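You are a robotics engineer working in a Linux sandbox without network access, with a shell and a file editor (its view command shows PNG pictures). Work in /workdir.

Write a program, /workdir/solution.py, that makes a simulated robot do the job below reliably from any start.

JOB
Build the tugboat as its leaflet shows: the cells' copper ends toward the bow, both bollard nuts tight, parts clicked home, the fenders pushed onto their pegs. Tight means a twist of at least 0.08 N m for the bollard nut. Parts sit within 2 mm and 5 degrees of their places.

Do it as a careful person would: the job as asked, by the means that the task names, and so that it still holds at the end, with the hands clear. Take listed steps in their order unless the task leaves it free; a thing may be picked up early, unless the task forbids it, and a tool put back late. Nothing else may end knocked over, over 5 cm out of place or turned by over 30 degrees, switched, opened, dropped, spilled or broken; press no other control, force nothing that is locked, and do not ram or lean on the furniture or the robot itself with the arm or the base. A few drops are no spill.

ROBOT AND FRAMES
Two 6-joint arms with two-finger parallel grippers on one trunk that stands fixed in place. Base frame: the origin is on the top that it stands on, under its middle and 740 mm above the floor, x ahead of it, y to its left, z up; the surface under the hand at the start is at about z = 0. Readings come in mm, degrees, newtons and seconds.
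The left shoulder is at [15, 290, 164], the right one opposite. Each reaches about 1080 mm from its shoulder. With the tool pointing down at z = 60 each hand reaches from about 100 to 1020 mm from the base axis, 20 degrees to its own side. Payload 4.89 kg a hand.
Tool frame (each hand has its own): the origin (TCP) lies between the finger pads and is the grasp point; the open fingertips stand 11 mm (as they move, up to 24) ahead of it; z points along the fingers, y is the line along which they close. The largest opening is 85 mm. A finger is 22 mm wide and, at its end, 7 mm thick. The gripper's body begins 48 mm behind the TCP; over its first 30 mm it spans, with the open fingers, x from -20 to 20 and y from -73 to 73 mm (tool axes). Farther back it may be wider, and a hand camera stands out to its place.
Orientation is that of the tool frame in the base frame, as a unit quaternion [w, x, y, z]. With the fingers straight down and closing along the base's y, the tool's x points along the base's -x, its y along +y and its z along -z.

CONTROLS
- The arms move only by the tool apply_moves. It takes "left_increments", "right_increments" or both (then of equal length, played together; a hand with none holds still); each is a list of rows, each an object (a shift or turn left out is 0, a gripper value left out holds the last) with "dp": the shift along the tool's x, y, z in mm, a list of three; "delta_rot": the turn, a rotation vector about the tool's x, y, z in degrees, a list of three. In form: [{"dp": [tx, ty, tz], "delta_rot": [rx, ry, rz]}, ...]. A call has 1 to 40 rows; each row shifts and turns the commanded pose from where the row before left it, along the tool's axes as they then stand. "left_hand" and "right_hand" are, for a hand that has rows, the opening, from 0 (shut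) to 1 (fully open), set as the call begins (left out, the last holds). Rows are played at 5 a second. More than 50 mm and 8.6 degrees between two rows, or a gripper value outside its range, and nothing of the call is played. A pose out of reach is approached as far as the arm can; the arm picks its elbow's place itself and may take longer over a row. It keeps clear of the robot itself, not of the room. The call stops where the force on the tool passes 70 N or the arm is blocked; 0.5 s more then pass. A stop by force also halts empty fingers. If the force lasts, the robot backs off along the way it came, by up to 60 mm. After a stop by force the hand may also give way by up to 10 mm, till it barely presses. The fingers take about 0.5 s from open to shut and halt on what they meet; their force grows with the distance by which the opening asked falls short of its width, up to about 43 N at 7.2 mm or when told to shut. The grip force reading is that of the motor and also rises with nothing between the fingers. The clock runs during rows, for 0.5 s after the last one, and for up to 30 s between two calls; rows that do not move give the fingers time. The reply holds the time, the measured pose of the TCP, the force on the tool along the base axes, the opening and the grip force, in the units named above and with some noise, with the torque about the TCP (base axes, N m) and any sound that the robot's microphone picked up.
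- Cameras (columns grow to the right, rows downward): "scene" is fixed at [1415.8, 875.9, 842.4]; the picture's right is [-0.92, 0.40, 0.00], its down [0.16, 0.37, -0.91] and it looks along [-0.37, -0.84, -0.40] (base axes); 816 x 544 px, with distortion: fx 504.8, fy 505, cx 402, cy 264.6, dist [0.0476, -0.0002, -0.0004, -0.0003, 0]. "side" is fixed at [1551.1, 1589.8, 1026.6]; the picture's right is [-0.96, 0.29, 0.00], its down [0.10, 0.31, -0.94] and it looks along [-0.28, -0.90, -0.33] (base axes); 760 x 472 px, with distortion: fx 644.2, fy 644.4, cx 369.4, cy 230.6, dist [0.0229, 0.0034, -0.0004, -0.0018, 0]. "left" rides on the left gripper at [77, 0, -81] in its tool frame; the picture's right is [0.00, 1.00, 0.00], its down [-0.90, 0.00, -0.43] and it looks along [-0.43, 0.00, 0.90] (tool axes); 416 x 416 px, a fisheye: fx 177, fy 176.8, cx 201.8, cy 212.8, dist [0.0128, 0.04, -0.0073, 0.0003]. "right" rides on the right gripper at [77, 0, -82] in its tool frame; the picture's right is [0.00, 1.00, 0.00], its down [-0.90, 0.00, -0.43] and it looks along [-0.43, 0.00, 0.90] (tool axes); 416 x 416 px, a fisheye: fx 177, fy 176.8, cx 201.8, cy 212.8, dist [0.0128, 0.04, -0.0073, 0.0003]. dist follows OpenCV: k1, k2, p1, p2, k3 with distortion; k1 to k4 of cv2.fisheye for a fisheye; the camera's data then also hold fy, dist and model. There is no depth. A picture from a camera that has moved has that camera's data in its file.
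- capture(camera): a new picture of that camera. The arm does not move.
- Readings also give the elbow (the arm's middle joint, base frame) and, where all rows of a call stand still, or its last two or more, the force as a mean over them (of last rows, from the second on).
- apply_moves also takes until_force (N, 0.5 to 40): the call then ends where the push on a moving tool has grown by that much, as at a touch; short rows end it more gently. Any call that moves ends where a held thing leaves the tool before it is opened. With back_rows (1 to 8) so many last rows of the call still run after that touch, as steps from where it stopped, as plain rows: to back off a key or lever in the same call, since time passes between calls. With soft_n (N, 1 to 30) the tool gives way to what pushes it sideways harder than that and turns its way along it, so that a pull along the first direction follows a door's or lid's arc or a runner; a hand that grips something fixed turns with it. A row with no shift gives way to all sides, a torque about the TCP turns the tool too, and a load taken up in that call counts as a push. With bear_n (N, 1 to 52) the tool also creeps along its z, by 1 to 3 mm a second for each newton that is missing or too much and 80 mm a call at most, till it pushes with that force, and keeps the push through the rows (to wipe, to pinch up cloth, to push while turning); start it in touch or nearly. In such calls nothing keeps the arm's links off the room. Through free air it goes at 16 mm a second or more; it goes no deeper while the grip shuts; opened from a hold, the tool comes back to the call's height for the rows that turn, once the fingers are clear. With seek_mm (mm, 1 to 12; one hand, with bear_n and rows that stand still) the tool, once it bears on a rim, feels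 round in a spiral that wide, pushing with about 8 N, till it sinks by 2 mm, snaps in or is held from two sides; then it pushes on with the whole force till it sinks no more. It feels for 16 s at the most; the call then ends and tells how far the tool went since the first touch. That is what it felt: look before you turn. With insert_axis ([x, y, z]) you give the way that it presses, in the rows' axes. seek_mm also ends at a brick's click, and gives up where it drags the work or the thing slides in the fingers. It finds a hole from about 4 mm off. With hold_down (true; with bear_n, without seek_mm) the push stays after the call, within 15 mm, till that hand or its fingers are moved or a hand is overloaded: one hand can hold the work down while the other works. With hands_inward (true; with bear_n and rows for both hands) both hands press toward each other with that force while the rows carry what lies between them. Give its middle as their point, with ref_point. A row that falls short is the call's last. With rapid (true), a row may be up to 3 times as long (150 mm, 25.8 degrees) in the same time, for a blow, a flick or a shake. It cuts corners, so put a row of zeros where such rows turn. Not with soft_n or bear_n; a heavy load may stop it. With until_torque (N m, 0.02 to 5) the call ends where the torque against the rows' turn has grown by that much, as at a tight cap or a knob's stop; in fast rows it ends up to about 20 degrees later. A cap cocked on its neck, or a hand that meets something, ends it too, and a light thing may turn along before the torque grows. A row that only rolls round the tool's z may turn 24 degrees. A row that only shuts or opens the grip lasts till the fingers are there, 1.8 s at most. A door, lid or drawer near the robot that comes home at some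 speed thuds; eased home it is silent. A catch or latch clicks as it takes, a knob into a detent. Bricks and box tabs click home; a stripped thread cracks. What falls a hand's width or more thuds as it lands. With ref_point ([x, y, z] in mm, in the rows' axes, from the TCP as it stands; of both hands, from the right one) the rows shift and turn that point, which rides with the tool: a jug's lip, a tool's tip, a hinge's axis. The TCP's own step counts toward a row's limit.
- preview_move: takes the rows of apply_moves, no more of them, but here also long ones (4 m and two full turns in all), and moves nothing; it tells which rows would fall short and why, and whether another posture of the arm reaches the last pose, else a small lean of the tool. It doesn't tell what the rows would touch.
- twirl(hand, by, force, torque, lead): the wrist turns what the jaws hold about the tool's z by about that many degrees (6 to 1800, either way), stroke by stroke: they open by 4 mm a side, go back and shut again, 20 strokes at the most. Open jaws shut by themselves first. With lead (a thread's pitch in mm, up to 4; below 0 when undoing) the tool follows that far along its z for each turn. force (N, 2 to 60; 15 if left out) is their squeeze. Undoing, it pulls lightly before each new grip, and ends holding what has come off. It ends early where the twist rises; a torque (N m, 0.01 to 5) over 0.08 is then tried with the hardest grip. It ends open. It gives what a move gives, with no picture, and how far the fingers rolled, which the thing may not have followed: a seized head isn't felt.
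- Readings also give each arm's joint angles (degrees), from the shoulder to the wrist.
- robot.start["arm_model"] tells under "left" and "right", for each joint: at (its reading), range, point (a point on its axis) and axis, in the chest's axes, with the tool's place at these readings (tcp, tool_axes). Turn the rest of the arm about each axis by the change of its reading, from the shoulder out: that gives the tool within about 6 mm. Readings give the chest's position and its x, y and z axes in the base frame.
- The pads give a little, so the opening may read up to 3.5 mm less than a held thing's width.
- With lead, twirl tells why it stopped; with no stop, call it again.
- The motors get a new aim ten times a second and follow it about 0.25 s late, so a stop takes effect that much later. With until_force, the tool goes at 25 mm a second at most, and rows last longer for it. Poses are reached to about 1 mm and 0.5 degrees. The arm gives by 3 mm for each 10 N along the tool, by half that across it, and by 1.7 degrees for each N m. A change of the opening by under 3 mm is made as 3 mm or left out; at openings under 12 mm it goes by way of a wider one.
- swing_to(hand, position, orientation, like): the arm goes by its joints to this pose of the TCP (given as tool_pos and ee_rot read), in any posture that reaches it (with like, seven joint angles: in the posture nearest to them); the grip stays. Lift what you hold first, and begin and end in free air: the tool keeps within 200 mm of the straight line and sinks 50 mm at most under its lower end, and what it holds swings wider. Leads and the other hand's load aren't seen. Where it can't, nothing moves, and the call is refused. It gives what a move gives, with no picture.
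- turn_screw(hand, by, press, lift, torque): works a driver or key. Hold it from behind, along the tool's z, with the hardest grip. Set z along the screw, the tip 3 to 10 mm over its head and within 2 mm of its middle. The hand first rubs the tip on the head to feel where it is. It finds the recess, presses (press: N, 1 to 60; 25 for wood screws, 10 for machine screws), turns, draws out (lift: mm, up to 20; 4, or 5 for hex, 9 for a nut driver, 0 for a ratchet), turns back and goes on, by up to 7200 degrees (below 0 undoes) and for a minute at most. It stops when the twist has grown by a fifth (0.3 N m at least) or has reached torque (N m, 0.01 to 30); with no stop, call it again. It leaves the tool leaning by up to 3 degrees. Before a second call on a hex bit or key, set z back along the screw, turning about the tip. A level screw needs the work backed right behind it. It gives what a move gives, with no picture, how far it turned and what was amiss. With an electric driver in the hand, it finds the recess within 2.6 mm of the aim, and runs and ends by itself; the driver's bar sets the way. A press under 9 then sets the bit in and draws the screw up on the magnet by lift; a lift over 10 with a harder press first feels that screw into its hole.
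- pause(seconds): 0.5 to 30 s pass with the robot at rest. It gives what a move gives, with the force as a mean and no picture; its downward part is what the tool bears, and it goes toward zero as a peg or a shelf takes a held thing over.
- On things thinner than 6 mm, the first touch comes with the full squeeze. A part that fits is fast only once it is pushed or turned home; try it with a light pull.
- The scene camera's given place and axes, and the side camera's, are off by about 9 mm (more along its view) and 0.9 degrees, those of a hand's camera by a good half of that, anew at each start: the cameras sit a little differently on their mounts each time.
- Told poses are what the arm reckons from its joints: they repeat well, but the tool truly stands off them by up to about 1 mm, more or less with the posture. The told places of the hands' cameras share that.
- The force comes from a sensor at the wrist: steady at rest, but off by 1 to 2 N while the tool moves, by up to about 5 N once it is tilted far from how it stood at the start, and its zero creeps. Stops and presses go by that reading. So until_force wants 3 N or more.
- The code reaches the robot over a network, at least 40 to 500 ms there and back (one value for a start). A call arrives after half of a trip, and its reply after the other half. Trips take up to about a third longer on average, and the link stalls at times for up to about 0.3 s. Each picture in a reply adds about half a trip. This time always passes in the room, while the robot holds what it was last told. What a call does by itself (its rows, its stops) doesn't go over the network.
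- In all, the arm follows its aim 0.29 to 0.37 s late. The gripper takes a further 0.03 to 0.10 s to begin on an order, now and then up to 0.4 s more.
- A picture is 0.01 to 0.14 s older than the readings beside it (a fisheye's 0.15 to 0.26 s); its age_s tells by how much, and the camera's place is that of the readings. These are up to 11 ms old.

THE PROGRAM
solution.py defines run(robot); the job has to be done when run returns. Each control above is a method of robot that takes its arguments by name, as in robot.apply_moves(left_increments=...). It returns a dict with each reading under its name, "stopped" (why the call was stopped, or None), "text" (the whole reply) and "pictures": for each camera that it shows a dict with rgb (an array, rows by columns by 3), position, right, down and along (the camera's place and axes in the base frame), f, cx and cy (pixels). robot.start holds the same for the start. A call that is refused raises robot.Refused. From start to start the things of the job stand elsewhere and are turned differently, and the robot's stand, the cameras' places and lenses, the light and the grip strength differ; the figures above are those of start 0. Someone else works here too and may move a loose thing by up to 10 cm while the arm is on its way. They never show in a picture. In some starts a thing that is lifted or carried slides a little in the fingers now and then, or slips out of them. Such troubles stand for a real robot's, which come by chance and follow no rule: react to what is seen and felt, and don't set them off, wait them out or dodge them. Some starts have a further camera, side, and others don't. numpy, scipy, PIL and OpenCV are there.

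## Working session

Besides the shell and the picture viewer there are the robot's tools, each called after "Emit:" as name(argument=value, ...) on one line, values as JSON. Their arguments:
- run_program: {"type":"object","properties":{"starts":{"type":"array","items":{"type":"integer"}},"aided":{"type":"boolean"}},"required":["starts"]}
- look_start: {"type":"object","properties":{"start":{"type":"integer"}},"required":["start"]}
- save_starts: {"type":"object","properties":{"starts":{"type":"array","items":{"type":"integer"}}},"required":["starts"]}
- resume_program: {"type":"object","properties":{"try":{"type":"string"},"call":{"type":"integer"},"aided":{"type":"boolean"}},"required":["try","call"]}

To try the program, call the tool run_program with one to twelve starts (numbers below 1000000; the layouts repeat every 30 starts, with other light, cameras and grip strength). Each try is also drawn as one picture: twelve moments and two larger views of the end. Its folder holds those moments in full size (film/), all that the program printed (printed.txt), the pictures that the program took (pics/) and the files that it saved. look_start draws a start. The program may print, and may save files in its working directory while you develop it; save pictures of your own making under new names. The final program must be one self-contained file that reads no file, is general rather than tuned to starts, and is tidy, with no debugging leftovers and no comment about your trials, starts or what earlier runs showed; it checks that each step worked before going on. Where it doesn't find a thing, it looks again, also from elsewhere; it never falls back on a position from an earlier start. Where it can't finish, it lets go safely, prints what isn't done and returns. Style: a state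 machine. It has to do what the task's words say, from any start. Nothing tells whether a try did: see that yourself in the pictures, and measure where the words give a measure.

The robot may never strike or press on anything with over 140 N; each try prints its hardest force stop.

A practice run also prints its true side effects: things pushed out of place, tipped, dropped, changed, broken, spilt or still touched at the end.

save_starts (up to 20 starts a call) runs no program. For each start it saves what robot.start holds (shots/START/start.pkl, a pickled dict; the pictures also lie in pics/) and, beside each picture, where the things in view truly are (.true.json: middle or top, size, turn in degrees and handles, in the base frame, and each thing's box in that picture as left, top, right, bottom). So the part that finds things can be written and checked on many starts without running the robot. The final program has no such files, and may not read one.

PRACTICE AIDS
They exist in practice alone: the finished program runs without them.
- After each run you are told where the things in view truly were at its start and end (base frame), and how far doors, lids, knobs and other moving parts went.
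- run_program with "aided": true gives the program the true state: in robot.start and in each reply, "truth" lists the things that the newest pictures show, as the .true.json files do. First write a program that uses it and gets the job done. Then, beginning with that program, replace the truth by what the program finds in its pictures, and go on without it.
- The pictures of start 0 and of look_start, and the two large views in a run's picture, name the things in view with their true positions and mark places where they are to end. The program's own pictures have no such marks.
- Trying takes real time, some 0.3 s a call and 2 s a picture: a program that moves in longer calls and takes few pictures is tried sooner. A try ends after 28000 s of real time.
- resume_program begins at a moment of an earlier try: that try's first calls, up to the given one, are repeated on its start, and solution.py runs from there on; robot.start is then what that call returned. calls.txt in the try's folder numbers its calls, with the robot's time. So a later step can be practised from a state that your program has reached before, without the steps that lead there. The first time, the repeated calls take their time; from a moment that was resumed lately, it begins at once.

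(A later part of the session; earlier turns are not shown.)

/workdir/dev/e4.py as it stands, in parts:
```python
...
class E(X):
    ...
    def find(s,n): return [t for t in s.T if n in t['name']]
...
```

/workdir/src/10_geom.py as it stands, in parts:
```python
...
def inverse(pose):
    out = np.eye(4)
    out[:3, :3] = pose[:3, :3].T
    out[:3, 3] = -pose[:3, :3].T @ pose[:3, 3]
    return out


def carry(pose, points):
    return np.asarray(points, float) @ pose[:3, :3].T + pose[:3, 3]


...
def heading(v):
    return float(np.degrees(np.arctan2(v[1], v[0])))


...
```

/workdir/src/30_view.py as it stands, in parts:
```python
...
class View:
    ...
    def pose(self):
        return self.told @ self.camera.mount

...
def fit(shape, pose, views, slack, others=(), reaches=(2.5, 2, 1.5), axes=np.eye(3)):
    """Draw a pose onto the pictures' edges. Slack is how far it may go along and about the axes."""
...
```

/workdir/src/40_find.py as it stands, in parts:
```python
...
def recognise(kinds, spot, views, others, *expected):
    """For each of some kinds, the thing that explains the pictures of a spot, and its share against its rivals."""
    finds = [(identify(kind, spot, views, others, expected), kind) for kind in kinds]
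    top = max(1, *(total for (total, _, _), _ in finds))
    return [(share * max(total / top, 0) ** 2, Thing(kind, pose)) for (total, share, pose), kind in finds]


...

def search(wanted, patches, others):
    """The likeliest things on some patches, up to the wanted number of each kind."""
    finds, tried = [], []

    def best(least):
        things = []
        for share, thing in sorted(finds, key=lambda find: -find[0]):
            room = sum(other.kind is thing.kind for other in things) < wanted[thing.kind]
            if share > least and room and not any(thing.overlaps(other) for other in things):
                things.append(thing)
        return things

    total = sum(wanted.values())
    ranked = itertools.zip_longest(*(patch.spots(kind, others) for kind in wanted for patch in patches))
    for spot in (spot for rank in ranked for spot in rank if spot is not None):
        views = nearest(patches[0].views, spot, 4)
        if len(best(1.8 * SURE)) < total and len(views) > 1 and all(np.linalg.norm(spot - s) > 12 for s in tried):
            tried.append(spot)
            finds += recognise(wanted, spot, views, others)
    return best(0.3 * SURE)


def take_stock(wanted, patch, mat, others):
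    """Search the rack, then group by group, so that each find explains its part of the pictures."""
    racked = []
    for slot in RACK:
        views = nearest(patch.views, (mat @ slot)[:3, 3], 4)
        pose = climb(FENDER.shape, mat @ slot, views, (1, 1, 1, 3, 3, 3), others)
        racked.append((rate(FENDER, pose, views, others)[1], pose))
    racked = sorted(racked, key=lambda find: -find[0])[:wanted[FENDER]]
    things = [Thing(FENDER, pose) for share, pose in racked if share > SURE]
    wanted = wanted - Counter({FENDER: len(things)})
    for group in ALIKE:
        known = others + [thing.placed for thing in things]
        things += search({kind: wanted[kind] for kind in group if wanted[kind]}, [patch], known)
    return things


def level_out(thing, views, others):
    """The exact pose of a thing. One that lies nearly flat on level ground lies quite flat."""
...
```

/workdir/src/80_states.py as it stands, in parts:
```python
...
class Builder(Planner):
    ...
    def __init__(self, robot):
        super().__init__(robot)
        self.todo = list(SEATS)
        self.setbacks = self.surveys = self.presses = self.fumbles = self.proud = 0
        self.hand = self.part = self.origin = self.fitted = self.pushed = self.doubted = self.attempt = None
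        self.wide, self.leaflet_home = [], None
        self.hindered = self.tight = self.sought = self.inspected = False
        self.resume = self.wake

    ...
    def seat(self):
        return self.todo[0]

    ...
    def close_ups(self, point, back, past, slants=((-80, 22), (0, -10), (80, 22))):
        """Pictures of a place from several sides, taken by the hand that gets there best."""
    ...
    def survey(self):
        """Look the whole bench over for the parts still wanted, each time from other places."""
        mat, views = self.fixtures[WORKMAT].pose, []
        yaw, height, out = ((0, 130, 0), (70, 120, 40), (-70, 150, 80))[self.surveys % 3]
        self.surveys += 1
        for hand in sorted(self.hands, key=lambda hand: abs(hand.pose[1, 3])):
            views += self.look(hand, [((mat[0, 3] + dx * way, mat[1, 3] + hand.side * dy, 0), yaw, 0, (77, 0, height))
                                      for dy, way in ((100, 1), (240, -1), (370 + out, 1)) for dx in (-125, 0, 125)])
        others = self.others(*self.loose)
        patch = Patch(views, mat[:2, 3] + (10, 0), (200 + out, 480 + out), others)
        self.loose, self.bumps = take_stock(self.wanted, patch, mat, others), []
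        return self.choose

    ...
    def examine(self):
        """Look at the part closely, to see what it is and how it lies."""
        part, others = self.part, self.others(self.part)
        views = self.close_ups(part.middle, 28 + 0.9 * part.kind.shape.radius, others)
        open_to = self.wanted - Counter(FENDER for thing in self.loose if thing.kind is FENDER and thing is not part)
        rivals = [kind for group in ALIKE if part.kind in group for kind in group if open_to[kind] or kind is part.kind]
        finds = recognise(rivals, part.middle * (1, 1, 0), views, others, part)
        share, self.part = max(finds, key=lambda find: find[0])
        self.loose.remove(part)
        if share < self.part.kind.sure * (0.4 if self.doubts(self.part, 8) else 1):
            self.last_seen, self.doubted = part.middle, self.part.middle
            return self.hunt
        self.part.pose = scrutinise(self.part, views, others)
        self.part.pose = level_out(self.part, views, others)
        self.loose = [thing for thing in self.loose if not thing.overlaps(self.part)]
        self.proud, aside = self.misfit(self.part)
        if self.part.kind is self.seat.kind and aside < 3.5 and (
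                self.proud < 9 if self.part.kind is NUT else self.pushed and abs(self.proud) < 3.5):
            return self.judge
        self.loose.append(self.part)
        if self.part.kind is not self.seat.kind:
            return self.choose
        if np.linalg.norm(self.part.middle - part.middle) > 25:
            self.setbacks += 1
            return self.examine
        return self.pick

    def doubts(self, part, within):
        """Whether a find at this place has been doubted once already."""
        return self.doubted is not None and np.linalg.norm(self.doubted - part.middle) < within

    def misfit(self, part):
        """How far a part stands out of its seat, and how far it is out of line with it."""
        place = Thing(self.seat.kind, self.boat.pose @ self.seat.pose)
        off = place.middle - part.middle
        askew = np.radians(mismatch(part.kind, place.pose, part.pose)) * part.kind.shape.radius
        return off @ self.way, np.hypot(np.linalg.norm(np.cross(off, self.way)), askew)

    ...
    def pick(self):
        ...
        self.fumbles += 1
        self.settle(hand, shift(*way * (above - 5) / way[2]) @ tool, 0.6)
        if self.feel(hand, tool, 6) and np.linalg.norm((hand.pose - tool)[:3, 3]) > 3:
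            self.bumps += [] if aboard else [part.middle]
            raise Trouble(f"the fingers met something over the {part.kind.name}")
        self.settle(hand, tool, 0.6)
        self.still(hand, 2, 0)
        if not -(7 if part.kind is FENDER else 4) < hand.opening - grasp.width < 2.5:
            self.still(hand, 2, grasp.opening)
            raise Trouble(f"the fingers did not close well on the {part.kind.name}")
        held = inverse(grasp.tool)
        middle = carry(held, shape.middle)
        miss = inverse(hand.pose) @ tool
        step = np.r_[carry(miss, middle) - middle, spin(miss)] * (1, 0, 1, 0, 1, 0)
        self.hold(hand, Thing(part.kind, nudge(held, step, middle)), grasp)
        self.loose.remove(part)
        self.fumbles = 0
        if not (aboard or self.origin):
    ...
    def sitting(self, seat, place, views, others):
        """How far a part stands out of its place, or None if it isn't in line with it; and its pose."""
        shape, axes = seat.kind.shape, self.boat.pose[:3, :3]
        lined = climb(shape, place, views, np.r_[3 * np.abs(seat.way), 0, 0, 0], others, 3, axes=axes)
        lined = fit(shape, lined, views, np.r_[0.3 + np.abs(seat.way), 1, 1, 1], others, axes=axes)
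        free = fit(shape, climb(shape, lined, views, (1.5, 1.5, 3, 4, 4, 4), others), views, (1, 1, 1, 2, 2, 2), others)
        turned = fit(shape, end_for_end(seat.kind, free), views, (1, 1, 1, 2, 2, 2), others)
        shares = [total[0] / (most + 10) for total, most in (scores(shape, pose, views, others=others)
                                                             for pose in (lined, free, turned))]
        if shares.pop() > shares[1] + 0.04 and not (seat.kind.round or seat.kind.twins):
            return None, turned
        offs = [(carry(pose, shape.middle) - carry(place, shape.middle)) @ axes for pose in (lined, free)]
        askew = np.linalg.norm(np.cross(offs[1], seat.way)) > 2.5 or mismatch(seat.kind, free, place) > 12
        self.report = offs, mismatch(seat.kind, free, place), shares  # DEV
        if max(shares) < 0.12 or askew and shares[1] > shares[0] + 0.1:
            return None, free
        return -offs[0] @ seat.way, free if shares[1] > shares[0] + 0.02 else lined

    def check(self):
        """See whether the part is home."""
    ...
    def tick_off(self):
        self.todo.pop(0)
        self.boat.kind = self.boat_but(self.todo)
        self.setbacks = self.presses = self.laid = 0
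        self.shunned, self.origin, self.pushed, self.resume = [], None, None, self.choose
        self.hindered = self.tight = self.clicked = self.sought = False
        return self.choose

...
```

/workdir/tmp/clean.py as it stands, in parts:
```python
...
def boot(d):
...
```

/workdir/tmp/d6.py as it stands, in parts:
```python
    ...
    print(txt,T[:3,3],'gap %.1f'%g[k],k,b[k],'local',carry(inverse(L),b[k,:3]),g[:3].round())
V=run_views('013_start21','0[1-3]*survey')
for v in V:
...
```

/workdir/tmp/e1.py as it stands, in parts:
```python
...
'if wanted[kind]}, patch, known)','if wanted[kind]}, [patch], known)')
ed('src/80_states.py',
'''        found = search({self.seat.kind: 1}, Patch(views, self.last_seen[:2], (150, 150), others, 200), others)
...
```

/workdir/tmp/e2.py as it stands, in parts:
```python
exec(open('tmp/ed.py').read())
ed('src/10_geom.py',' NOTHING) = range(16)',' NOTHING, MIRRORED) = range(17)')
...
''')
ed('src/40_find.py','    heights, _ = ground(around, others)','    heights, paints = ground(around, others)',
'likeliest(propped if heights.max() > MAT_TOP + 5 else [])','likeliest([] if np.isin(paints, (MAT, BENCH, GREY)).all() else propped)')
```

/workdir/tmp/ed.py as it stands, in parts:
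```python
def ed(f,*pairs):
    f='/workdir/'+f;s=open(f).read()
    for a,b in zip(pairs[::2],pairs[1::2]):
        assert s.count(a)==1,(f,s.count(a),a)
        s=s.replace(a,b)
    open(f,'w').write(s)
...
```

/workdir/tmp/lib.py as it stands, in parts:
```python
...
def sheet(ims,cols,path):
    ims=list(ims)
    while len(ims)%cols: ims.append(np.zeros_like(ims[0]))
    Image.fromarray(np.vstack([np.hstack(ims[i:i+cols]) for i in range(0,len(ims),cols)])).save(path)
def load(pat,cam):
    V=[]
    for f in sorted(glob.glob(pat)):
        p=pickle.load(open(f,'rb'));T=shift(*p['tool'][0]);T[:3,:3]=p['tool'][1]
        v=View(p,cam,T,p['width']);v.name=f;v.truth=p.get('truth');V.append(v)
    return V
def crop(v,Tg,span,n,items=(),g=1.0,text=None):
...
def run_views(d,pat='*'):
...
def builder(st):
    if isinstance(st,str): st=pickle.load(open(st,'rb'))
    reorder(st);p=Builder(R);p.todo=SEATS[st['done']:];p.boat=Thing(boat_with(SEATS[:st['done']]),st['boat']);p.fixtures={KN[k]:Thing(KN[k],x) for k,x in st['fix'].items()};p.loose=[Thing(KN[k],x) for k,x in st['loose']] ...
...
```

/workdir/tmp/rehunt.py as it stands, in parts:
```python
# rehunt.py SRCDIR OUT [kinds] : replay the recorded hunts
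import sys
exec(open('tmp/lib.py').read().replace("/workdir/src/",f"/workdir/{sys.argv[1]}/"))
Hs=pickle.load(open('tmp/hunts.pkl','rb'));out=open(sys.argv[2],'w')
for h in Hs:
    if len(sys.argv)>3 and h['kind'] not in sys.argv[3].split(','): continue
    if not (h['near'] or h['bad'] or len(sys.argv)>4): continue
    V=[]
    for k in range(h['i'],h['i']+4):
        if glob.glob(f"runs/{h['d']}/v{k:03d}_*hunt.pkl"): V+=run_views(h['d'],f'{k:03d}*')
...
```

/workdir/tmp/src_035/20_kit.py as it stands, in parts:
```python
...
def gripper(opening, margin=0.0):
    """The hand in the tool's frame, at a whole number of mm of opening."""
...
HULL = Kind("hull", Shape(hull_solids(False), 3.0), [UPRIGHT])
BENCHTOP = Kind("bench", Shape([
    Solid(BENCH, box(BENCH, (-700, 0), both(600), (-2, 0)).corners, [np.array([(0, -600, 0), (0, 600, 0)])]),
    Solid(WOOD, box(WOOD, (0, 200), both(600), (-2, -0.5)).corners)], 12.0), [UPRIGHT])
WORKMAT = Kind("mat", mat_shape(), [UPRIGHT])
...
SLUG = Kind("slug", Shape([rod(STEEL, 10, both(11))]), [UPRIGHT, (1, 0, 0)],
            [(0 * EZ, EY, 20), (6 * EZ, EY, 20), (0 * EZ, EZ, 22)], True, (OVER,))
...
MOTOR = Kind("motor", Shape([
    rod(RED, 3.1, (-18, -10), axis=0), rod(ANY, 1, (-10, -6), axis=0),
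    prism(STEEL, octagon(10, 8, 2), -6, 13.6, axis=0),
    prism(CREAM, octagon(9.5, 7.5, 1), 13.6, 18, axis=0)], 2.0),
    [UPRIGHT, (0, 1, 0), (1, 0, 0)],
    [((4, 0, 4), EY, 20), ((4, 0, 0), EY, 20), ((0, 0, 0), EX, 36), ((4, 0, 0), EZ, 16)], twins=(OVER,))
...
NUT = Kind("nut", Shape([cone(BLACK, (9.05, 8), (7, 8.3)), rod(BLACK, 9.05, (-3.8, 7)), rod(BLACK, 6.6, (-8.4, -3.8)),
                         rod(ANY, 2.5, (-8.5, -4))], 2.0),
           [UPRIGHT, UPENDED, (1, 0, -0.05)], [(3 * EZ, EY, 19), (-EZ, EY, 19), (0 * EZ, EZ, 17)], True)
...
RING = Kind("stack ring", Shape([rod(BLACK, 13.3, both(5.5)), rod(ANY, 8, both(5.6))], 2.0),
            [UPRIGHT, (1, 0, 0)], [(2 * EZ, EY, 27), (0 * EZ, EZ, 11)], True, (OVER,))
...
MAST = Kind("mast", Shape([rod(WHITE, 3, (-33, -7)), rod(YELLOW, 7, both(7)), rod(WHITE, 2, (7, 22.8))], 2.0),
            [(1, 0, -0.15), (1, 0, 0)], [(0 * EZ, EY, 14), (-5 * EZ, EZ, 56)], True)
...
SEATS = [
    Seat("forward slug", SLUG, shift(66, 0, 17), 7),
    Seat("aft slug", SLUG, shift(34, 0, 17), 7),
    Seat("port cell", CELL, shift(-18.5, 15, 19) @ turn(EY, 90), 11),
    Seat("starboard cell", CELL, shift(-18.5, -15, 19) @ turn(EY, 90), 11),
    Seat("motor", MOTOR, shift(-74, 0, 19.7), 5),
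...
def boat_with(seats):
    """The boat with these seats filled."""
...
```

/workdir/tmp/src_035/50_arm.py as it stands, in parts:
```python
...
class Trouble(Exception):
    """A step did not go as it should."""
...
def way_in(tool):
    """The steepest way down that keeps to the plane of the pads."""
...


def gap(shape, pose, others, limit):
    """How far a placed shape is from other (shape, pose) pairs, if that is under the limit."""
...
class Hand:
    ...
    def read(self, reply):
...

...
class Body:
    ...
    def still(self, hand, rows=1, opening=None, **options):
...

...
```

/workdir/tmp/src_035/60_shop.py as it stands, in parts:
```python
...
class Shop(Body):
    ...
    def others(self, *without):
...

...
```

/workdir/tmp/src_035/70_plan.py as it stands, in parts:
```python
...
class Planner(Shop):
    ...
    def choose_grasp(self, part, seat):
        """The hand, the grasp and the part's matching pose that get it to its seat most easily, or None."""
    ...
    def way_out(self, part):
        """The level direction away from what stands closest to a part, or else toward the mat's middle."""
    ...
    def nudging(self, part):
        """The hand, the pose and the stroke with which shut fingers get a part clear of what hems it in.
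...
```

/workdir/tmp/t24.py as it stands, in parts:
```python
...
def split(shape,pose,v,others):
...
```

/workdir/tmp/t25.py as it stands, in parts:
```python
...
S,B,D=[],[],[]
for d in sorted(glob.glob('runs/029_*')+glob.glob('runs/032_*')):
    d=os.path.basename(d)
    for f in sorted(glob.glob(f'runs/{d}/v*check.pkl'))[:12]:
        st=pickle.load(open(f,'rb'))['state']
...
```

View /workdir/tmp/a.png

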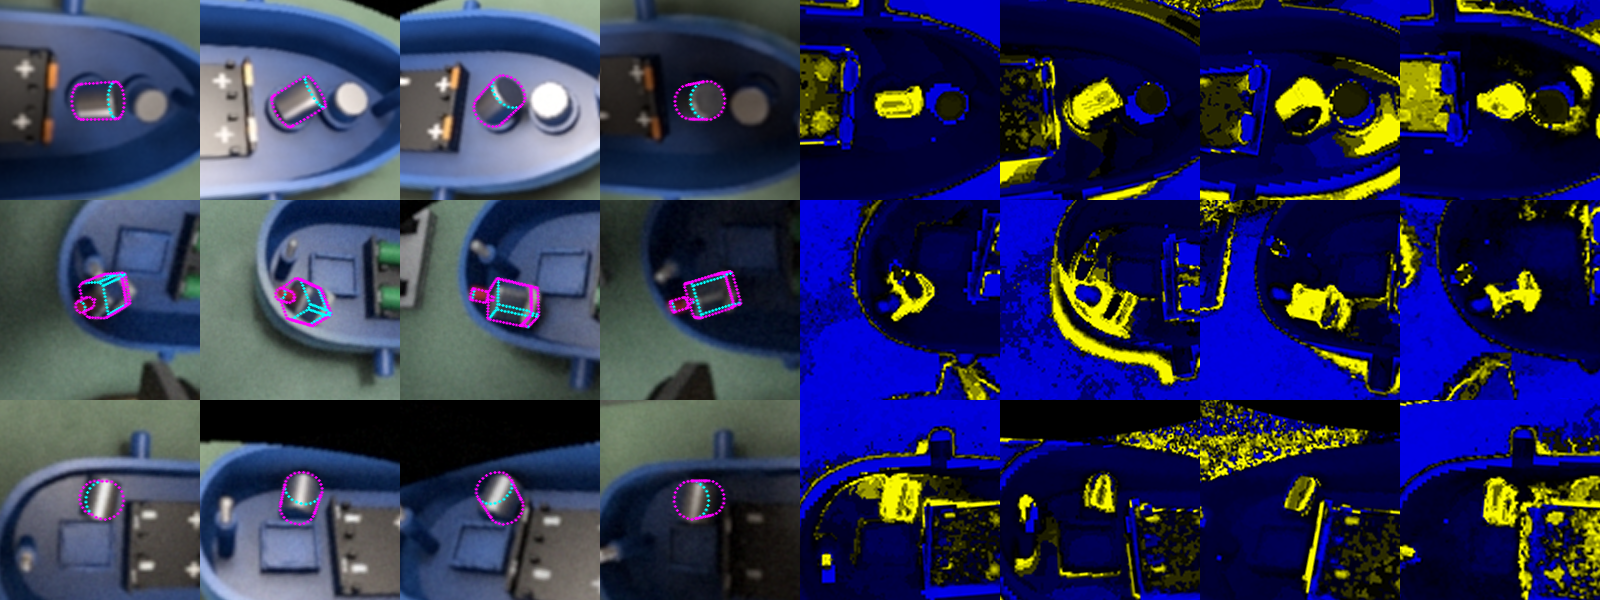

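```bash
cd /workdir && export OMP_NUM_THREADS=1 OPENBLAS_NUM_THREADS=1 && cat tmp/h_new.txt; cat > tmp/e3.py <<'E'
exec(open('tmp/ed.py').read())
ed('src/40_find.py',
'''def search(wanted, patches, others):
''','''def credit(thing, phantoms):
    """How far a find is believed, given the places at which finds have come to nothing."""
    return 0.5 ** sum(np.linalg.norm(thing.middle - place) < 15 for place in phantoms)


def search(wanted, patches, others, phantoms):
''',
'''            finds += recognise(wanted, spot, views, others)
''','''            finds += [(share * credit(thing, phantoms), thing)
                      for share, thing in recognise(wanted, spot, views, others)]
''',
'def take_stock(wanted, patch, mat, others):','def take_stock(wanted, patch, mat, others, phantoms):',
'[patch], known)','[patch], known, phantoms)')
ed('src/80_states.py',
'self.wide, self.leaflet_home = [], None','self.wide, self.phantoms, self.leaflet_home = [], [], None',
'take_stock(self.wanted, patch, mat, others), []','take_stock(self.wanted, patch, mat, others, self.phantoms), []',
'patches, others)','patches, others, self.phantoms)',
'''        views = self.close_ups(part.middle, 28 + 0.9 * part.kind.shape.radius, others)
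''','''        try:
            views = self.close_ups(part.middle, 28 + 0.9 * part.kind.shape.radius, others)
        except Trouble:
            if self.doubt(part, 1):
                self.loose.remove(part)
            raise
''',
'''        if share < self.part.kind.sure * (0.4 if self.doubts(self.part, 8) else 1):
            self.last_seen, self.doubted = part.middle, self.part.middle
            return self.hunt
''','''        if share * credit(self.part, self.phantoms) < self.part.kind.sure * (0.4 if self.doubts(self.part, 8) else 1):
            self.last_seen = part.middle
            self.doubt(self.part, 8)
            return self.hunt
''',
'''    def misfit(self, part):
''','''    def doubt(self, part, within):
        """Doubt a find. Returns whether it was doubted before, in which case its place loses credit."""
        again, self.doubted = self.doubts(part, within), part.middle
        self.phantoms += [part.middle] * bool(again)
        return again

    def misfit(self, part):
''',
'''            self.still(hand, 2, grasp.opening)
            raise Trouble(f"the fingers did not close''','''            self.phantoms += [part.middle] * (hand.opening < 2)
            self.still(hand, 2, grasp.opening)
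            raise Trouble(f"the fingers did not close''',
'self.shunned, self.origin, self.pushed, self.resume = [], None, None, self.choose','self.shunned, self.phantoms, self.origin, self.pushed, self.resume = [], [], None, None, self.choose')
E
python tmp/e3.py; cat > tmp/reg2.py <<'E'
# reg2.py SRCDIR OUT : replay slip and check for slugs and motor; also the same checks on still empty seats
import sys
exec(open('tmp/lib.py').read().replace("/workdir/src/",f"/workdir/{sys.argv[1]}/"))
out=open(sys.argv[2],'w')
for d in sorted(glob.glob('runs/029_*')+glob.glob('runs/032_*')):
    d=os.path.basename(d);fs=sorted(glob.glob(f'runs/{d}/v*check.pkl'))[:24];i=0
    while i<len(fs)-1:
        st=pickle.load(open(fs[i],'rb'))['state'];ks=[os.path.basename(f)[1:4] for f in fs[i:i+2]];i+=2
        if st['done'] not in (0,1,3,4): continue
        V=[run_views(d,k+'*')[0] for k in ks];p=builder(V[0].state);p.close_ups=lambda *a,**k:V
        try: p.check()
        except Trouble as t: print(d,ks[0],'trouble',t,file=out);continue
        if st['done']!=3: print(d,ks[0],p.seat.name.split()[-1],'full',None if p.proud is None else round(p.proud,1),'%.2f'%max(p.report[2]),file=out,flush=True)
        if st['done'] in (0,3):
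            p.boat.kind=boat_with(SEATS[:st['done']+1]);s=SEATS[st['done']+1];p.report=(0,0,[-9])
            pr,_=p.sitting(s,p.boat.pose@s.pose,V,p.others())
            print(d,ks[0],s.name.split()[-1],'empty',None if pr is None else round(pr,1),'%.2f'%max(p.report[2]),file=out,flush=True)
E
pkill -f rehunt.py; (timeout 560 python tmp/reg2.py tmp/src_035 tmp/c_old.txt &) ; timeout 560 python tmp/reg2.py src tmp/c_new.txt; sleep 5; paste tmp/c_old.txt <(cut -d' ' -f5- tmp/c_new.txt) | sort -k3,4 -s | awk '{printf "%s %s %s %s/%s>%s/%s | ", substr($1,10),$3,$4,$5,$6,$7,$8; if(NR%4==0)print ""}'
```

```text
026_start35 90 motor ok  err 1.0 share 0.57 at [-73.   1.  21.] off 2 tilt 7 cpu 7
027_start60 53 slug ok  err 0.8 share 0.66 at [124. -28.  10.] off 19 tilt 90 cpu 1
027_start60 143 motor BAD err 319.1 share 0.13 at [-348. -207.    1.] off 203 tilt 90 cpu 45
027_start60 181 motor ok  err 3.9 share 0.37 at [-93. -24.  31.] off 30 tilt 127 cpu 91
027_start62 60 slug ok  err 2.9 share 0.58 at [-85. -55.  10.] off 75 tilt 90 cpu 2
027_start62 153 motor ok  err 2.4 share 0.54 at [-130.  -45.    8.] off 29 tilt 0 cpu 1
027_start64 40 slug ok  err 1.8 share 0.60 at [-250.  -31.   10.] off 95 tilt 90 cpu 2
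027_start64 109 slug ok  err 2.2 share 0.68 at [-84. -68.  11.] off 12 tilt 180 cpu 1
152 motor empty None/-0.52>None/-0.24 | 153 motor empty None/-0.56>None/-0.26 | 154 motor empty None/-0.55>None/-0.25 | 158 motor empty None/-0.58>None/-0.27 | 
160 motor empty None/-0.56>None/-0.27 | 161 motor empty None/-0.61>None/-0.31 | 162 motor empty None/-0.53>None/-0.26 | 165 motor empty None/-0.49>None/-0.20 | 
167 motor empty None/-0.54>None/-0.33 | 168 motor empty None/-0.54>None/-0.20 | 169 motor empty None/-0.60>None/-0.31 | 171 motor empty None/-0.54>None/-0.21 | 
159 motor empty None/-0.56>None/-0.28 | 164 motor empty None/-0.55>None/-0.25 | 166 motor empty None/-0.54>None/-0.22 | 170 motor empty None/-0.60>None/-0.31 | 
172 motor empty None/-0.59>None/-0.28 | 173 motor empty None/-0.54>None/-0.27 | 174 motor empty None/-0.51>None/-0.24 | 175 motor empty None/-0.57>None/-0.24 | 
176 motor empty None/-0.54>None/-0.26 | 177 motor empty None/-0.60>None/-0.30 | 178 motor empty None/-0.56>None/-0.23 | 179 motor empty None/-0.58>None/-0.26 | 
152 motor full 0.4/0.46>0.5/0.61 | 152 motor full -0.7/0.42>-0.7/0.60 | 153 motor full -0.7/0.49>-0.7/0.64 | 154 motor full 0.2/0.49>0.3/0.64 | 
154 motor full -0.5/0.50>-0.5/0.65 | 158 motor full -0.7/0.47>-0.8/0.58 | 160 motor full -1.0/0.56>-1.1/0.70 | 161 motor full -0.8/0.50>-0.7/0.65 | 
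162 motor full -1.2/0.48>-1.3/0.64 | 165 motor full -0.6/0.48>-0.6/0.70 | 167 motor full -0.4/0.56>-0.4/0.64 | 168 motor full -0.5/0.50>-0.4/0.67 | 
169 motor full -0.9/0.56>-0.9/0.71 | 171 motor full -0.9/0.46>-0.9/0.63 | 159 motor full -0.9/0.51>-0.9/0.60 | 164 motor full 1.1/0.46>1.4/0.61 | 
164 motor full -0.9/0.46>-0.5/0.62 | 166 motor full 0.7/0.48>0.7/0.65 | 166 motor full -0.5/0.45>-0.5/0.66 | 170 motor full -0.9/0.49>-0.9/0.67 | 
172 motor full -0.4/0.52>-0.4/0.64 | 172 motor full -0.7/0.55>-0.6/0.68 | 173 motor full 0.4/0.45>0.4/0.65 | 173 motor full -1.1/0.44>-1.1/0.64 | 
174 motor full -1.0/0.49>-0.9/0.65 | 175 motor full 0.5/0.49>0.8/0.63 | 175 motor full -0.1/0.47>-0.1/0.62 | 176 motor full -0.8/0.53>-0.7/0.65 | 
177 motor full -0.7/0.47>-0.7/0.60 | 178 motor full -0.6/0.52>-0.5/0.71 | 179 motor full -0.6/0.49>-0.6/0.64 | 152 slug empty None/-0.18>-13.3/0.24 | 
152 slug empty None/-0.16>-13.4/0.25 | 153 slug empty None/-0.23>-12.9/0.20 | 153 slug empty None/-0.24>-13.5/0.22 | 154 slug empty None/-0.24>-13.2/0.20 | 
154 slug empty None/-0.18>-12.9/0.25 | 158 slug empty None/-0.16>-12.8/0.24 | 158 slug empty None/-0.13>-13.1/0.25 | 160 slug empty None/-0.24>-13.2/0.26 | 
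160 slug empty None/-0.25>-13.4/0.22 | 161 slug empty None/-0.28>-13.6/0.20 | 161 slug empty None/-0.27>-13.1/0.25 | 162 slug empty None/-0.23>-14.3/0.25 | 
162 slug empty None/-0.21>-14.1/0.26 | 165 slug empty None/-0.18>-13.3/0.29 | 165 slug empty None/-0.16>-13.3/0.26 | 167 slug empty None/-0.28>-13.3/0.21 | 
167 slug empty None/-0.32>-13.4/0.16 | 168 slug empty None/-0.11>-13.0/0.30 | 168 slug empty None/-0.18>-12.8/0.27 | 169 slug empty None/-0.35>-13.0/0.12 | 
169 slug empty None/-0.30>-13.9/0.14 | 171 slug empty None/-0.11>-13.9/0.26 | 171 slug empty None/-0.18>-14.1/0.23 | 159 slug empty None/-0.34>None/0.09 | 
159 slug empty None/-0.38>None/0.05 | 164 slug empty None/-0.20>-13.0/0.24 | 164 slug empty None/-0.20>-13.1/0.27 | 166 slug empty None/-0.21>-13.0/0.25 | 
166 slug empty None/-0.19>-13.1/0.26 | 170 slug empty None/-0.28>-12.9/0.16 | 170 slug empty None/-0.27>-13.1/0.18 | 172 slug empty None/-0.27>-12.8/0.22 | 
172 slug empty None/-0.29>-12.4/0.23 | 173 slug empty None/-0.27>-14.0/0.20 | 173 slug empty None/-0.23>-13.5/0.20 | 174 slug empty None/-0.33>None/0.09 | 
174 slug empty None/-0.29>None/0.12 | 175 slug empty None/-0.22>-13.3/0.20 | 175 slug empty None/-0.20>-13.4/0.23 | 176 slug empty None/-0.25>-13.2/0.23 | 
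176 slug empty None/-0.16>-13.1/0.25 | 177 slug empty None/-0.23>-13.5/0.22 | 177 slug empty None/-0.22>-13.2/0.25 | 178 slug empty None/-0.25>-13.2/0.23 | 
178 slug empty None/-0.23>-13.3/0.24 | 179 slug empty None/-0.25>-13.0/0.22 | 179 slug empty None/-0.21>-13.0/0.25 | 152 slug full -1.2/0.40>-1.2/0.66 | 
152 slug full -0.8/0.42>-1.0/0.68 | 152 slug full -0.8/0.34>-0.6/0.62 | 152 slug full -1.1/0.34>-0.9/0.58 | 153 slug full -1.6/0.49>-1.5/0.67 | 
153 slug full -1.4/0.43>-1.3/0.68 | 153 slug full -0.6/0.45>-0.6/0.64 | 153 slug full -0.9/0.44>-0.8/0.67 | 154 slug full -1.1/0.51>-1.1/0.71 | 
154 slug full -1.3/0.50>-1.1/0.69 | 154 slug full -1.3/0.46>-1.1/0.67 | 154 slug full -1.3/0.49>-1.2/0.71 | 158 slug full -1.2/0.35>-1.0/0.60 | 
158 slug full -0.9/0.33>-0.9/0.58 | 158 slug full -1.5/0.40>-1.3/0.52 | 158 slug full -1.0/0.39>-0.7/0.54 | 160 slug full -1.1/0.54>-1.0/0.70 | 
160 slug full -1.1/0.52>-0.8/0.66 | 160 slug full -0.8/0.49>-0.8/0.68 | 160 slug full -1.3/0.50>-1.3/0.70 | 161 slug full -0.7/0.45>-0.8/0.66 | 
161 slug full -0.8/0.45>-0.9/0.63 | 161 slug full -0.5/0.43>-0.4/0.66 | 161 slug full -1.1/0.41>-0.8/0.66 | 162 slug full -1.5/0.41>-1.5/0.69 | 
162 slug full -1.7/0.41>-1.4/0.64 | 162 slug full -0.9/0.35>-0.9/0.68 | 162 slug full -1.4/0.40>-1.4/0.65 | 165 slug full -1.5/0.44>-1.3/0.71 | 
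165 slug full -1.1/0.38>-1.1/0.67 | 165 slug full -1.5/0.42>-1.3/0.69 | 165 slug full -1.4/0.39>-1.2/0.67 | 167 slug full -0.3/0.41>-0.2/0.62 | 
167 slug full -0.4/0.41>-0.4/0.61 | 167 slug full -0.9/0.40>-0.6/0.64 | 167 slug full -0.6/0.39>-0.6/0.61 | 168 slug full -1.1/0.50>-1.1/0.72 | 
168 slug full -0.8/0.47>-0.8/0.66 | 168 slug full -1.1/0.44>-0.9/0.68 | 168 slug full -1.3/0.47>-1.3/0.68 | 169 slug full -0.6/0.45>-0.6/0.65 | 
169 slug full -0.7/0.45>-0.7/0.67 | 169 slug full -0.4/0.44>-0.5/0.66 | 169 slug full -0.6/0.45>-0.6/0.67 | 171 slug full -1.7/0.44>-1.7/0.69 | 
171 slug full -1.2/0.41>-1.4/0.67 | 171 slug full -1.1/0.41>-1.2/0.70 | 171 slug full -1.3/0.38>-1.3/0.65 | 159 slug full -1.1/0.35>-1.0/0.49 | 
159 slug full -0.8/0.35>-1.2/0.49 | 159 slug full -1.0/0.42>-1.2/0.61 | 159 slug full -0.4/0.32>-0.4/0.55 | 164 slug full -1.1/0.39>-1.2/0.59 | 
164 slug full -1.8/0.39>-1.8/0.61 | 164 slug full -1.0/0.37>-1.0/0.61 | 164 slug full -1.3/0.42>-1.2/0.66 | 166 slug full -1.0/0.40>-0.9/0.72 | 
166 slug full -1.0/0.43>-1.1/0.72 | 166 slug full -0.9/0.39>-0.9/0.68 | 166 slug full -1.1/0.38>-1.2/0.65 | 170 slug full -1.0/0.46>-0.8/0.69 | 
170 slug full -0.5/0.41>-0.6/0.66 | 170 slug full -1.2/0.39>-0.9/0.61 | 170 slug full -0.7/0.41>-0.7/0.63 | 172 slug full -0.8/0.44>-0.9/0.65 | 
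172 slug full -0.6/0.47>-0.3/0.68 | 172 slug full -1.2/0.50>-1.0/0.65 | 172 slug full -0.8/0.43>-0.8/0.64 | 173 slug full -1.2/0.39>-1.3/0.72 | 
173 slug full -1.5/0.44>-1.5/0.72 | 173 slug full -0.7/0.40>-0.6/0.69 | 173 slug full -1.0/0.41>-1.5/0.68 | 174 slug full -1.4/0.39>-1.3/0.60 | 
174 slug full -1.3/0.33>-1.4/0.55 | 174 slug full -1.3/0.45>-1.3/0.72 | 174 slug full -1.5/0.43>-1.5/0.68 | 175 slug full -1.0/0.38>-1.0/0.60 | 
175 slug full -1.0/0.39>-1.0/0.57 | 175 slug full -1.2/0.40>-1.2/0.56 | 175 slug full -1.8/0.45>-1.5/0.60 | 176 slug full -0.9/0.42>-0.9/0.67 | 
176 slug full -1.3/0.43>-1.3/0.66 | 176 slug full -1.6/0.48>-1.6/0.72 | 176 slug full -1.5/0.47>-1.5/0.70 | 177 slug full -1.3/0.35>-1.5/0.67 | 
177 slug full -0.2/0.41>-1.0/0.67 | 177 slug full -0.6/0.40>-0.5/0.63 | 177 slug full -0.9/0.37>-0.8/0.63 | 178 slug full -0.9/0.44>-0.9/0.69 | 
178 slug full -0.8/0.43>-0.5/0.70 | 178 slug full -0.8/0.41>-0.8/0.68 | 178 slug full -1.1/0.42>-1.0/0.70 | 179 slug full -1.2/0.42>-1.2/0.65 | 
179 slug full -1.3/0.47>-1.6/0.68 | 179 slug full -0.9/0.44>-1.2/0.67 | 179 slug full -1.8/0.43>-1.8/0.68 | 
```

```bash
cd /workdir && export OMP_NUM_THREADS=1 OPENBLAS_NUM_THREADS=1 && python - <<'E'
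exec(open('tmp/ed.py').read())
ed('src/80_states.py','        if max(shares) < 0.12 or askew and shares[1] > shares[0] + 0.1:','        if max(shares) < 0.12 or offs[0] @ seat.way > 5 or askew and shares[1] > shares[0] + 0.1:')
E
grep -h -o "check>judge.*" runs/029_*/trace.txt runs/032_*/trace.txt | head -3; grep -h "check>judge" runs/029_*/trace.txt runs/032_*/trace.txt | grep -o "proud [-0-9.]*" | awk '{print $2}' | sort -n | head -5 | tr '\n' ' '
cat > tmp/reg3.py <<'E'
# reg3.py SRCDIR OUT : replay the first survey, and slip for steel parts
import sys
exec(open('tmp/lib.py').read().replace("/workdir/src/",f"/workdir/{sys.argv[1]}/"))
out=open(sys.argv[2],'w')
for d in sorted(glob.glob('runs/029_*')+glob.glob('runs/032_*')):
    d=os.path.basename(d);V=run_views(d,'0[1-3]*survey');V=[v for v in V if v.state['done']==0][:18]
    p=builder(V[0].state);p.loose=[];it=iter([V,[]]);p.look=lambda *a,**k:next(it);t=time.process_time();p.survey()
    tr={tuple(np.round(t['centre'])):t for v in V for t in v.truth or []}.values()
    s=''
    for x in p.loose:
        if x.kind in (SLUG,MOTOR,NUT,RING):
            e=min([np.linalg.norm(x.middle-t['centre']) for t in tr if t['name'].endswith(x.kind.name)],default=-1)
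            b=carry(inverse(p.boat.pose),x.middle)
            s+=' %s:%.0f%s'%(x.kind.name[-4:],e,'(HULL)' if abs(b[0])<125 and abs(b[1])<55 else '')
    print(d,len(p.loose),'cpu%.0f'%(time.process_time()-t),' '.join(sorted(s.split())),file=out,flush=True)
E
(timeout 2500 python tmp/reg3.py tmp/src_035 tmp/s_old.txt > tmp/o1.log 2>&1 &) ; (timeout 2500 python tmp/reg3.py src tmp/s_new.txt > tmp/o2.log 2>&1 &) ; sleep 1; python - <<'E'
import glob,re,json,cv2,numpy as np
d='runs/036_start214';num=lambda f:int(re.search(r'(\d+)_\w+\.png',f).group(1))
fs=sorted(glob.glob(d+'/pics/*.png'),key=num)
print([(num(f),f[-9:-4],np.round(json.load(open(f[:-4]+'.json'))['position']).astype(int).tolist()) for f in fs if 840<num(f)<1080])
E
```

```text
check>judge v40 cpu2 off [-0.1 -0.  -1.2] 0.33 free [-0.3  0.  -1.2] ang 3 0.40 boat [ 458.6 -109.1] 89.5 true [ 0.1  0.2 -0.1]
check>judge v42 cpu2 off [-0.1 -0.  -0.8] 0.33 free [-0.3 -0.  -0.9] ang 2 0.42 boat [ 459.7 -108.4] 89.4 true [-0.6  0.4 -0.1]
check>judge v50 cpu2 off [-0.1  0.  -0.8] 0.29 free [-0.1  0.1 -0.8] ang 4 0.34 boat [ 460.6 -107.9] 89.1 true [-0.1  0.1 -0.1]
[(843, '_left', [518, -12, 232]), (845, '_left', [643, -12, 231]), (847, '_left', [644, 127, 232]), (849, '_left', [519, 128, 231]), (851, '_left', [394, 127, 232]), (853, '_left', [392, 338, 231]), (855, '_left', [518, 338, 231]), (857, '_left', [644, 337, 233]), (861, 'right', [393, -212, 232]), (863, 'right', [520, -212, 232]), (865, 'right', [643, -215, 233]), (867, 'right', [643, -352, 232]), (869, 'right', [519, -352, 232]), (871, 'right', [395, -352, 233]), (873, 'right', [394, -563, 233]), (875, 'right', [520, -562, 232]), (877, 'right', [644, -562, 232]), (880, '_left', [668, 214, 107]), (882, '_left', [615, 98, 144]), (884, '_left', [667, -17, 107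]), (886, '_left', [651, 50, 138]), (893, '_left', [321, -11, 199]), (896, '_left', [519, -12, 211]), (898, '_left', [607, -12, 208]), (900, '_left', [644, 127, 212]), (902, '_left', [518, 129, 210]), (904, '_left', [394, 127, 212]), (906, '_left', [394, 257, 213]), (908, '_left', [518, 257, 212]), (910, '_left', [643, 257, 212]), (913, 'right', [394, -213, 212]), (915, 'right', [519, -212, 212]), (917, 'right', [644, -212, 212]), (919, 'right', [643, -353, 212]), (921, 'right', [519, -352, 212]), (923, 'right', [395, -353, 213]), (925, 'right', [393, -482, 212]), (927, 'right', [521, -482, 212]), (929, 'right', [643, -483, 212]), (933, '_left', [667, 213, 108]), (935, '_left', [616, 98, 143]), (937, '_left', [666, -18, 107]), (945, '_left', [679, -7, 108]), (947, '_left', [626, 107, 144]), (949, '_left', [678, 224, 106]), (952, '_left', [638, 16, 97]), (965, '_left', [596, 158, 113]), (967, '_left', [568, 43, 160]), (969, '_left', [595, -74, 112]), (972, '_left', [614, 40, 170]), (979, '_left', [472, 54, 215]), (981, '_left', [473, 52, 168]), (993, 'right', [440, -1, 289]), (995, 'right', [442, -159, 289]), (997, 'right', [391, -400, 131]), (1000, 'right', [363, -307, 160]), (1003, 'right', [378, -195, 107]), (1006, 'right', [316, -305, 146]), (1013, 'right', [640, -100, 172]), (1020, 'right', [536, -69, 141]), (1023, 'right', [506, 6, 155]), (1025, 'right', [535, 116, 108]), (1030, '_left', [554, 99, 139]), (1039, '_left', [640, -100, 168]), (1041, '_left', [640, -99, 123]), (1063, 'right', [510, -84, 204]), (1065, 'right', [509, -108, 205]), (1068, 'right', [380, -479, 108]), (1071, 'right', [364, -367, 159]), (1074, 'right', [378, -256, 109]), (1077, 'right', [315, -367, 145])]
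```

```bash
cd /workdir && python - <<'E'
import glob,re,json,cv2,numpy as np
d='runs/036_start214';num=lambda f:int(re.search(r'(\d+)_\w+\.png',f).group(1))
fs=[f for f in sorted(glob.glob(d+'/pics/*.png'),key=num) if (765<num(f)<835 or 878<num(f)<890 or 930<num(f)<975) and json.load(open(f[:-4]+'.json'))['position'][2]<180][-24:]
ims=[]
for f in fs:
    im=cv2.resize(cv2.imread(f)[100:330,87:317],(260,260),interpolation=cv2.INTER_CUBIC);cv2.putText(im,f.split('/')[-1][:-4],(5,15),0,0.45,(0,255,255),1);ims.append(im)
while len(ims)%6: ims.append(0*ims[0])
cv2.imwrite('tmp/a.png',np.vstack([np.hstack(ims[i:i+6]) for i in range(0,len(ims),6)]))
E
```

```text
(no output)
```

View /workdir/tmp/a.png

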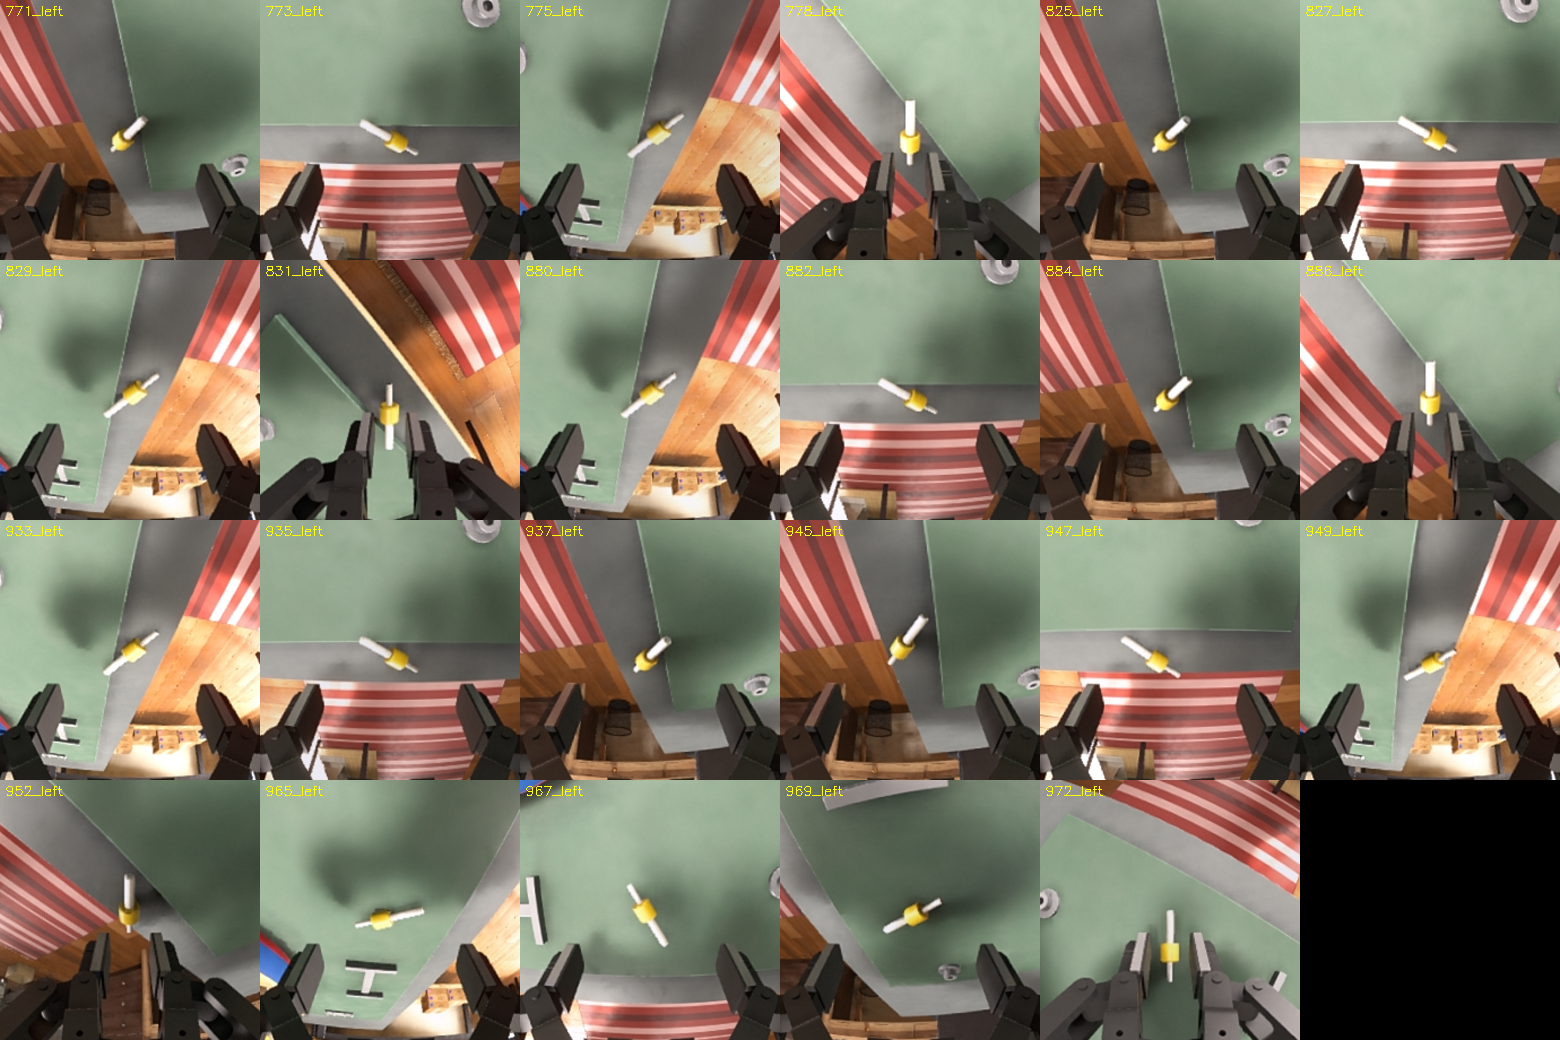

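```bash
cd /workdir && export OMP_NUM_THREADS=1 OPENBLAS_NUM_THREADS=1 && cat > tmp/t26.py <<'E'
exec(open('tmp/clean.py').read())
p,V=boot('036_start214');N={int(v.name.split('_')[0]):v for v in V}
p.todo=SEATS[14:];p.boat.kind=boat_with(SEATS[:14]);print(p.boat.pose[:3,3],{k.name:(t.pose[:3,3],round(heading(t.pose[:2,0]),1)) for k,t in p.fixtures.items()})
H=[N[k] for k in (771,773,775)];o=p.others()
(sh,x),=recognise([MAST],np.array([695,98,0.]),H,o);x.pose=level_out(x,H,o);print(sh,x.middle,x.pose[:3,2])
mat=p.fixtures[WORKMAT];m2=fit(WORKMAT.shape,mat.pose,H,(3,3,.01,.01,.01,.3),[x.placed],(5,4,3,2));print(m2[:3,3],heading(m2[:2,0]))
ims=[crop(v,x.middle,110,330,[x.placed,mat.placed,p.fixtures[BENCHTOP].placed],text=v.name) for v in H]
for k in (778,831,886):
    v=N[k];t=v.tool;way=way_in(t);g=None
    tips=carry(t,gripper(26).corners);print(k,t[:3,3],t[:3,2],t[:3,1])
    ims.append(crop(v,x.middle,110,330,[x.placed,mat.placed],text=v.name))
sheet(ims,3,'tmp/a.png')
p.loose=[x];p.part=x
h,g,pose=p.choose_grasp(x,p.seat);t=pose@g.tool;print(h.name,g.width,g.opening,t[:3,3],t[:3,2],t[:3,1],'low',carry(t,gripper(g.opening).corners)[:,2].min(),carry(t,gripper(g.width).corners)[:,2].min(),'gap',gap(gripper(g.opening),t,p.others(x),9))
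print(p.way_out(x),p.nudging(x)[2])
E
timeout 500 python tmp/t26.py; sed -n '/^def way_in/,/^$/p' src/*.py; cat tmp/s_old.txt tmp/s_new.txt tmp/o?.log
```

```text
[ 457.99 -110.51    9.27] {'mat': (array([ 519.03, -111.89,    9.  ]), 0.3), 'bench': (array([ 718.88, -110.62,   -0.  ]), -0.0), 'leaflet': (array([ 312.36, -145.12,    0.  ]), -7.3)}
0.7486042060458304 [687.47  98.31   8.92] [ 0.59  0.79 -0.18]
[ 521.97 -111.56    9.  ] 0.3398558105326603
778 [695.21 108.63  52.37] [-0.03 -0.04 -1.  ] [-0.8  0.6 -0. ]
831 [694.98 107.73  52.21] [-0.03 -0.04 -1.  ] [ 0.8 -0.6 -0. ]
886 [694.73 108.3   52.7 ] [-0.03 -0.04 -1.  ] [-0.8  0.6 -0. ]
left 14 20 [698.74 113.31  25.92] [-0.49 -0.66 -0.57] [-0.8  0.6 -0. ] low 3.074592258430137 2.991740985017408 gap 1.4625595734973231
[0.8 0.6 0. ] [17.53 13.3   0.  ]
def way_in(tool):
    """The steepest way down that keeps to the plane of the pads."""
    return unit(tool[2, 1] * tool[:3, 1] - EZ)
```

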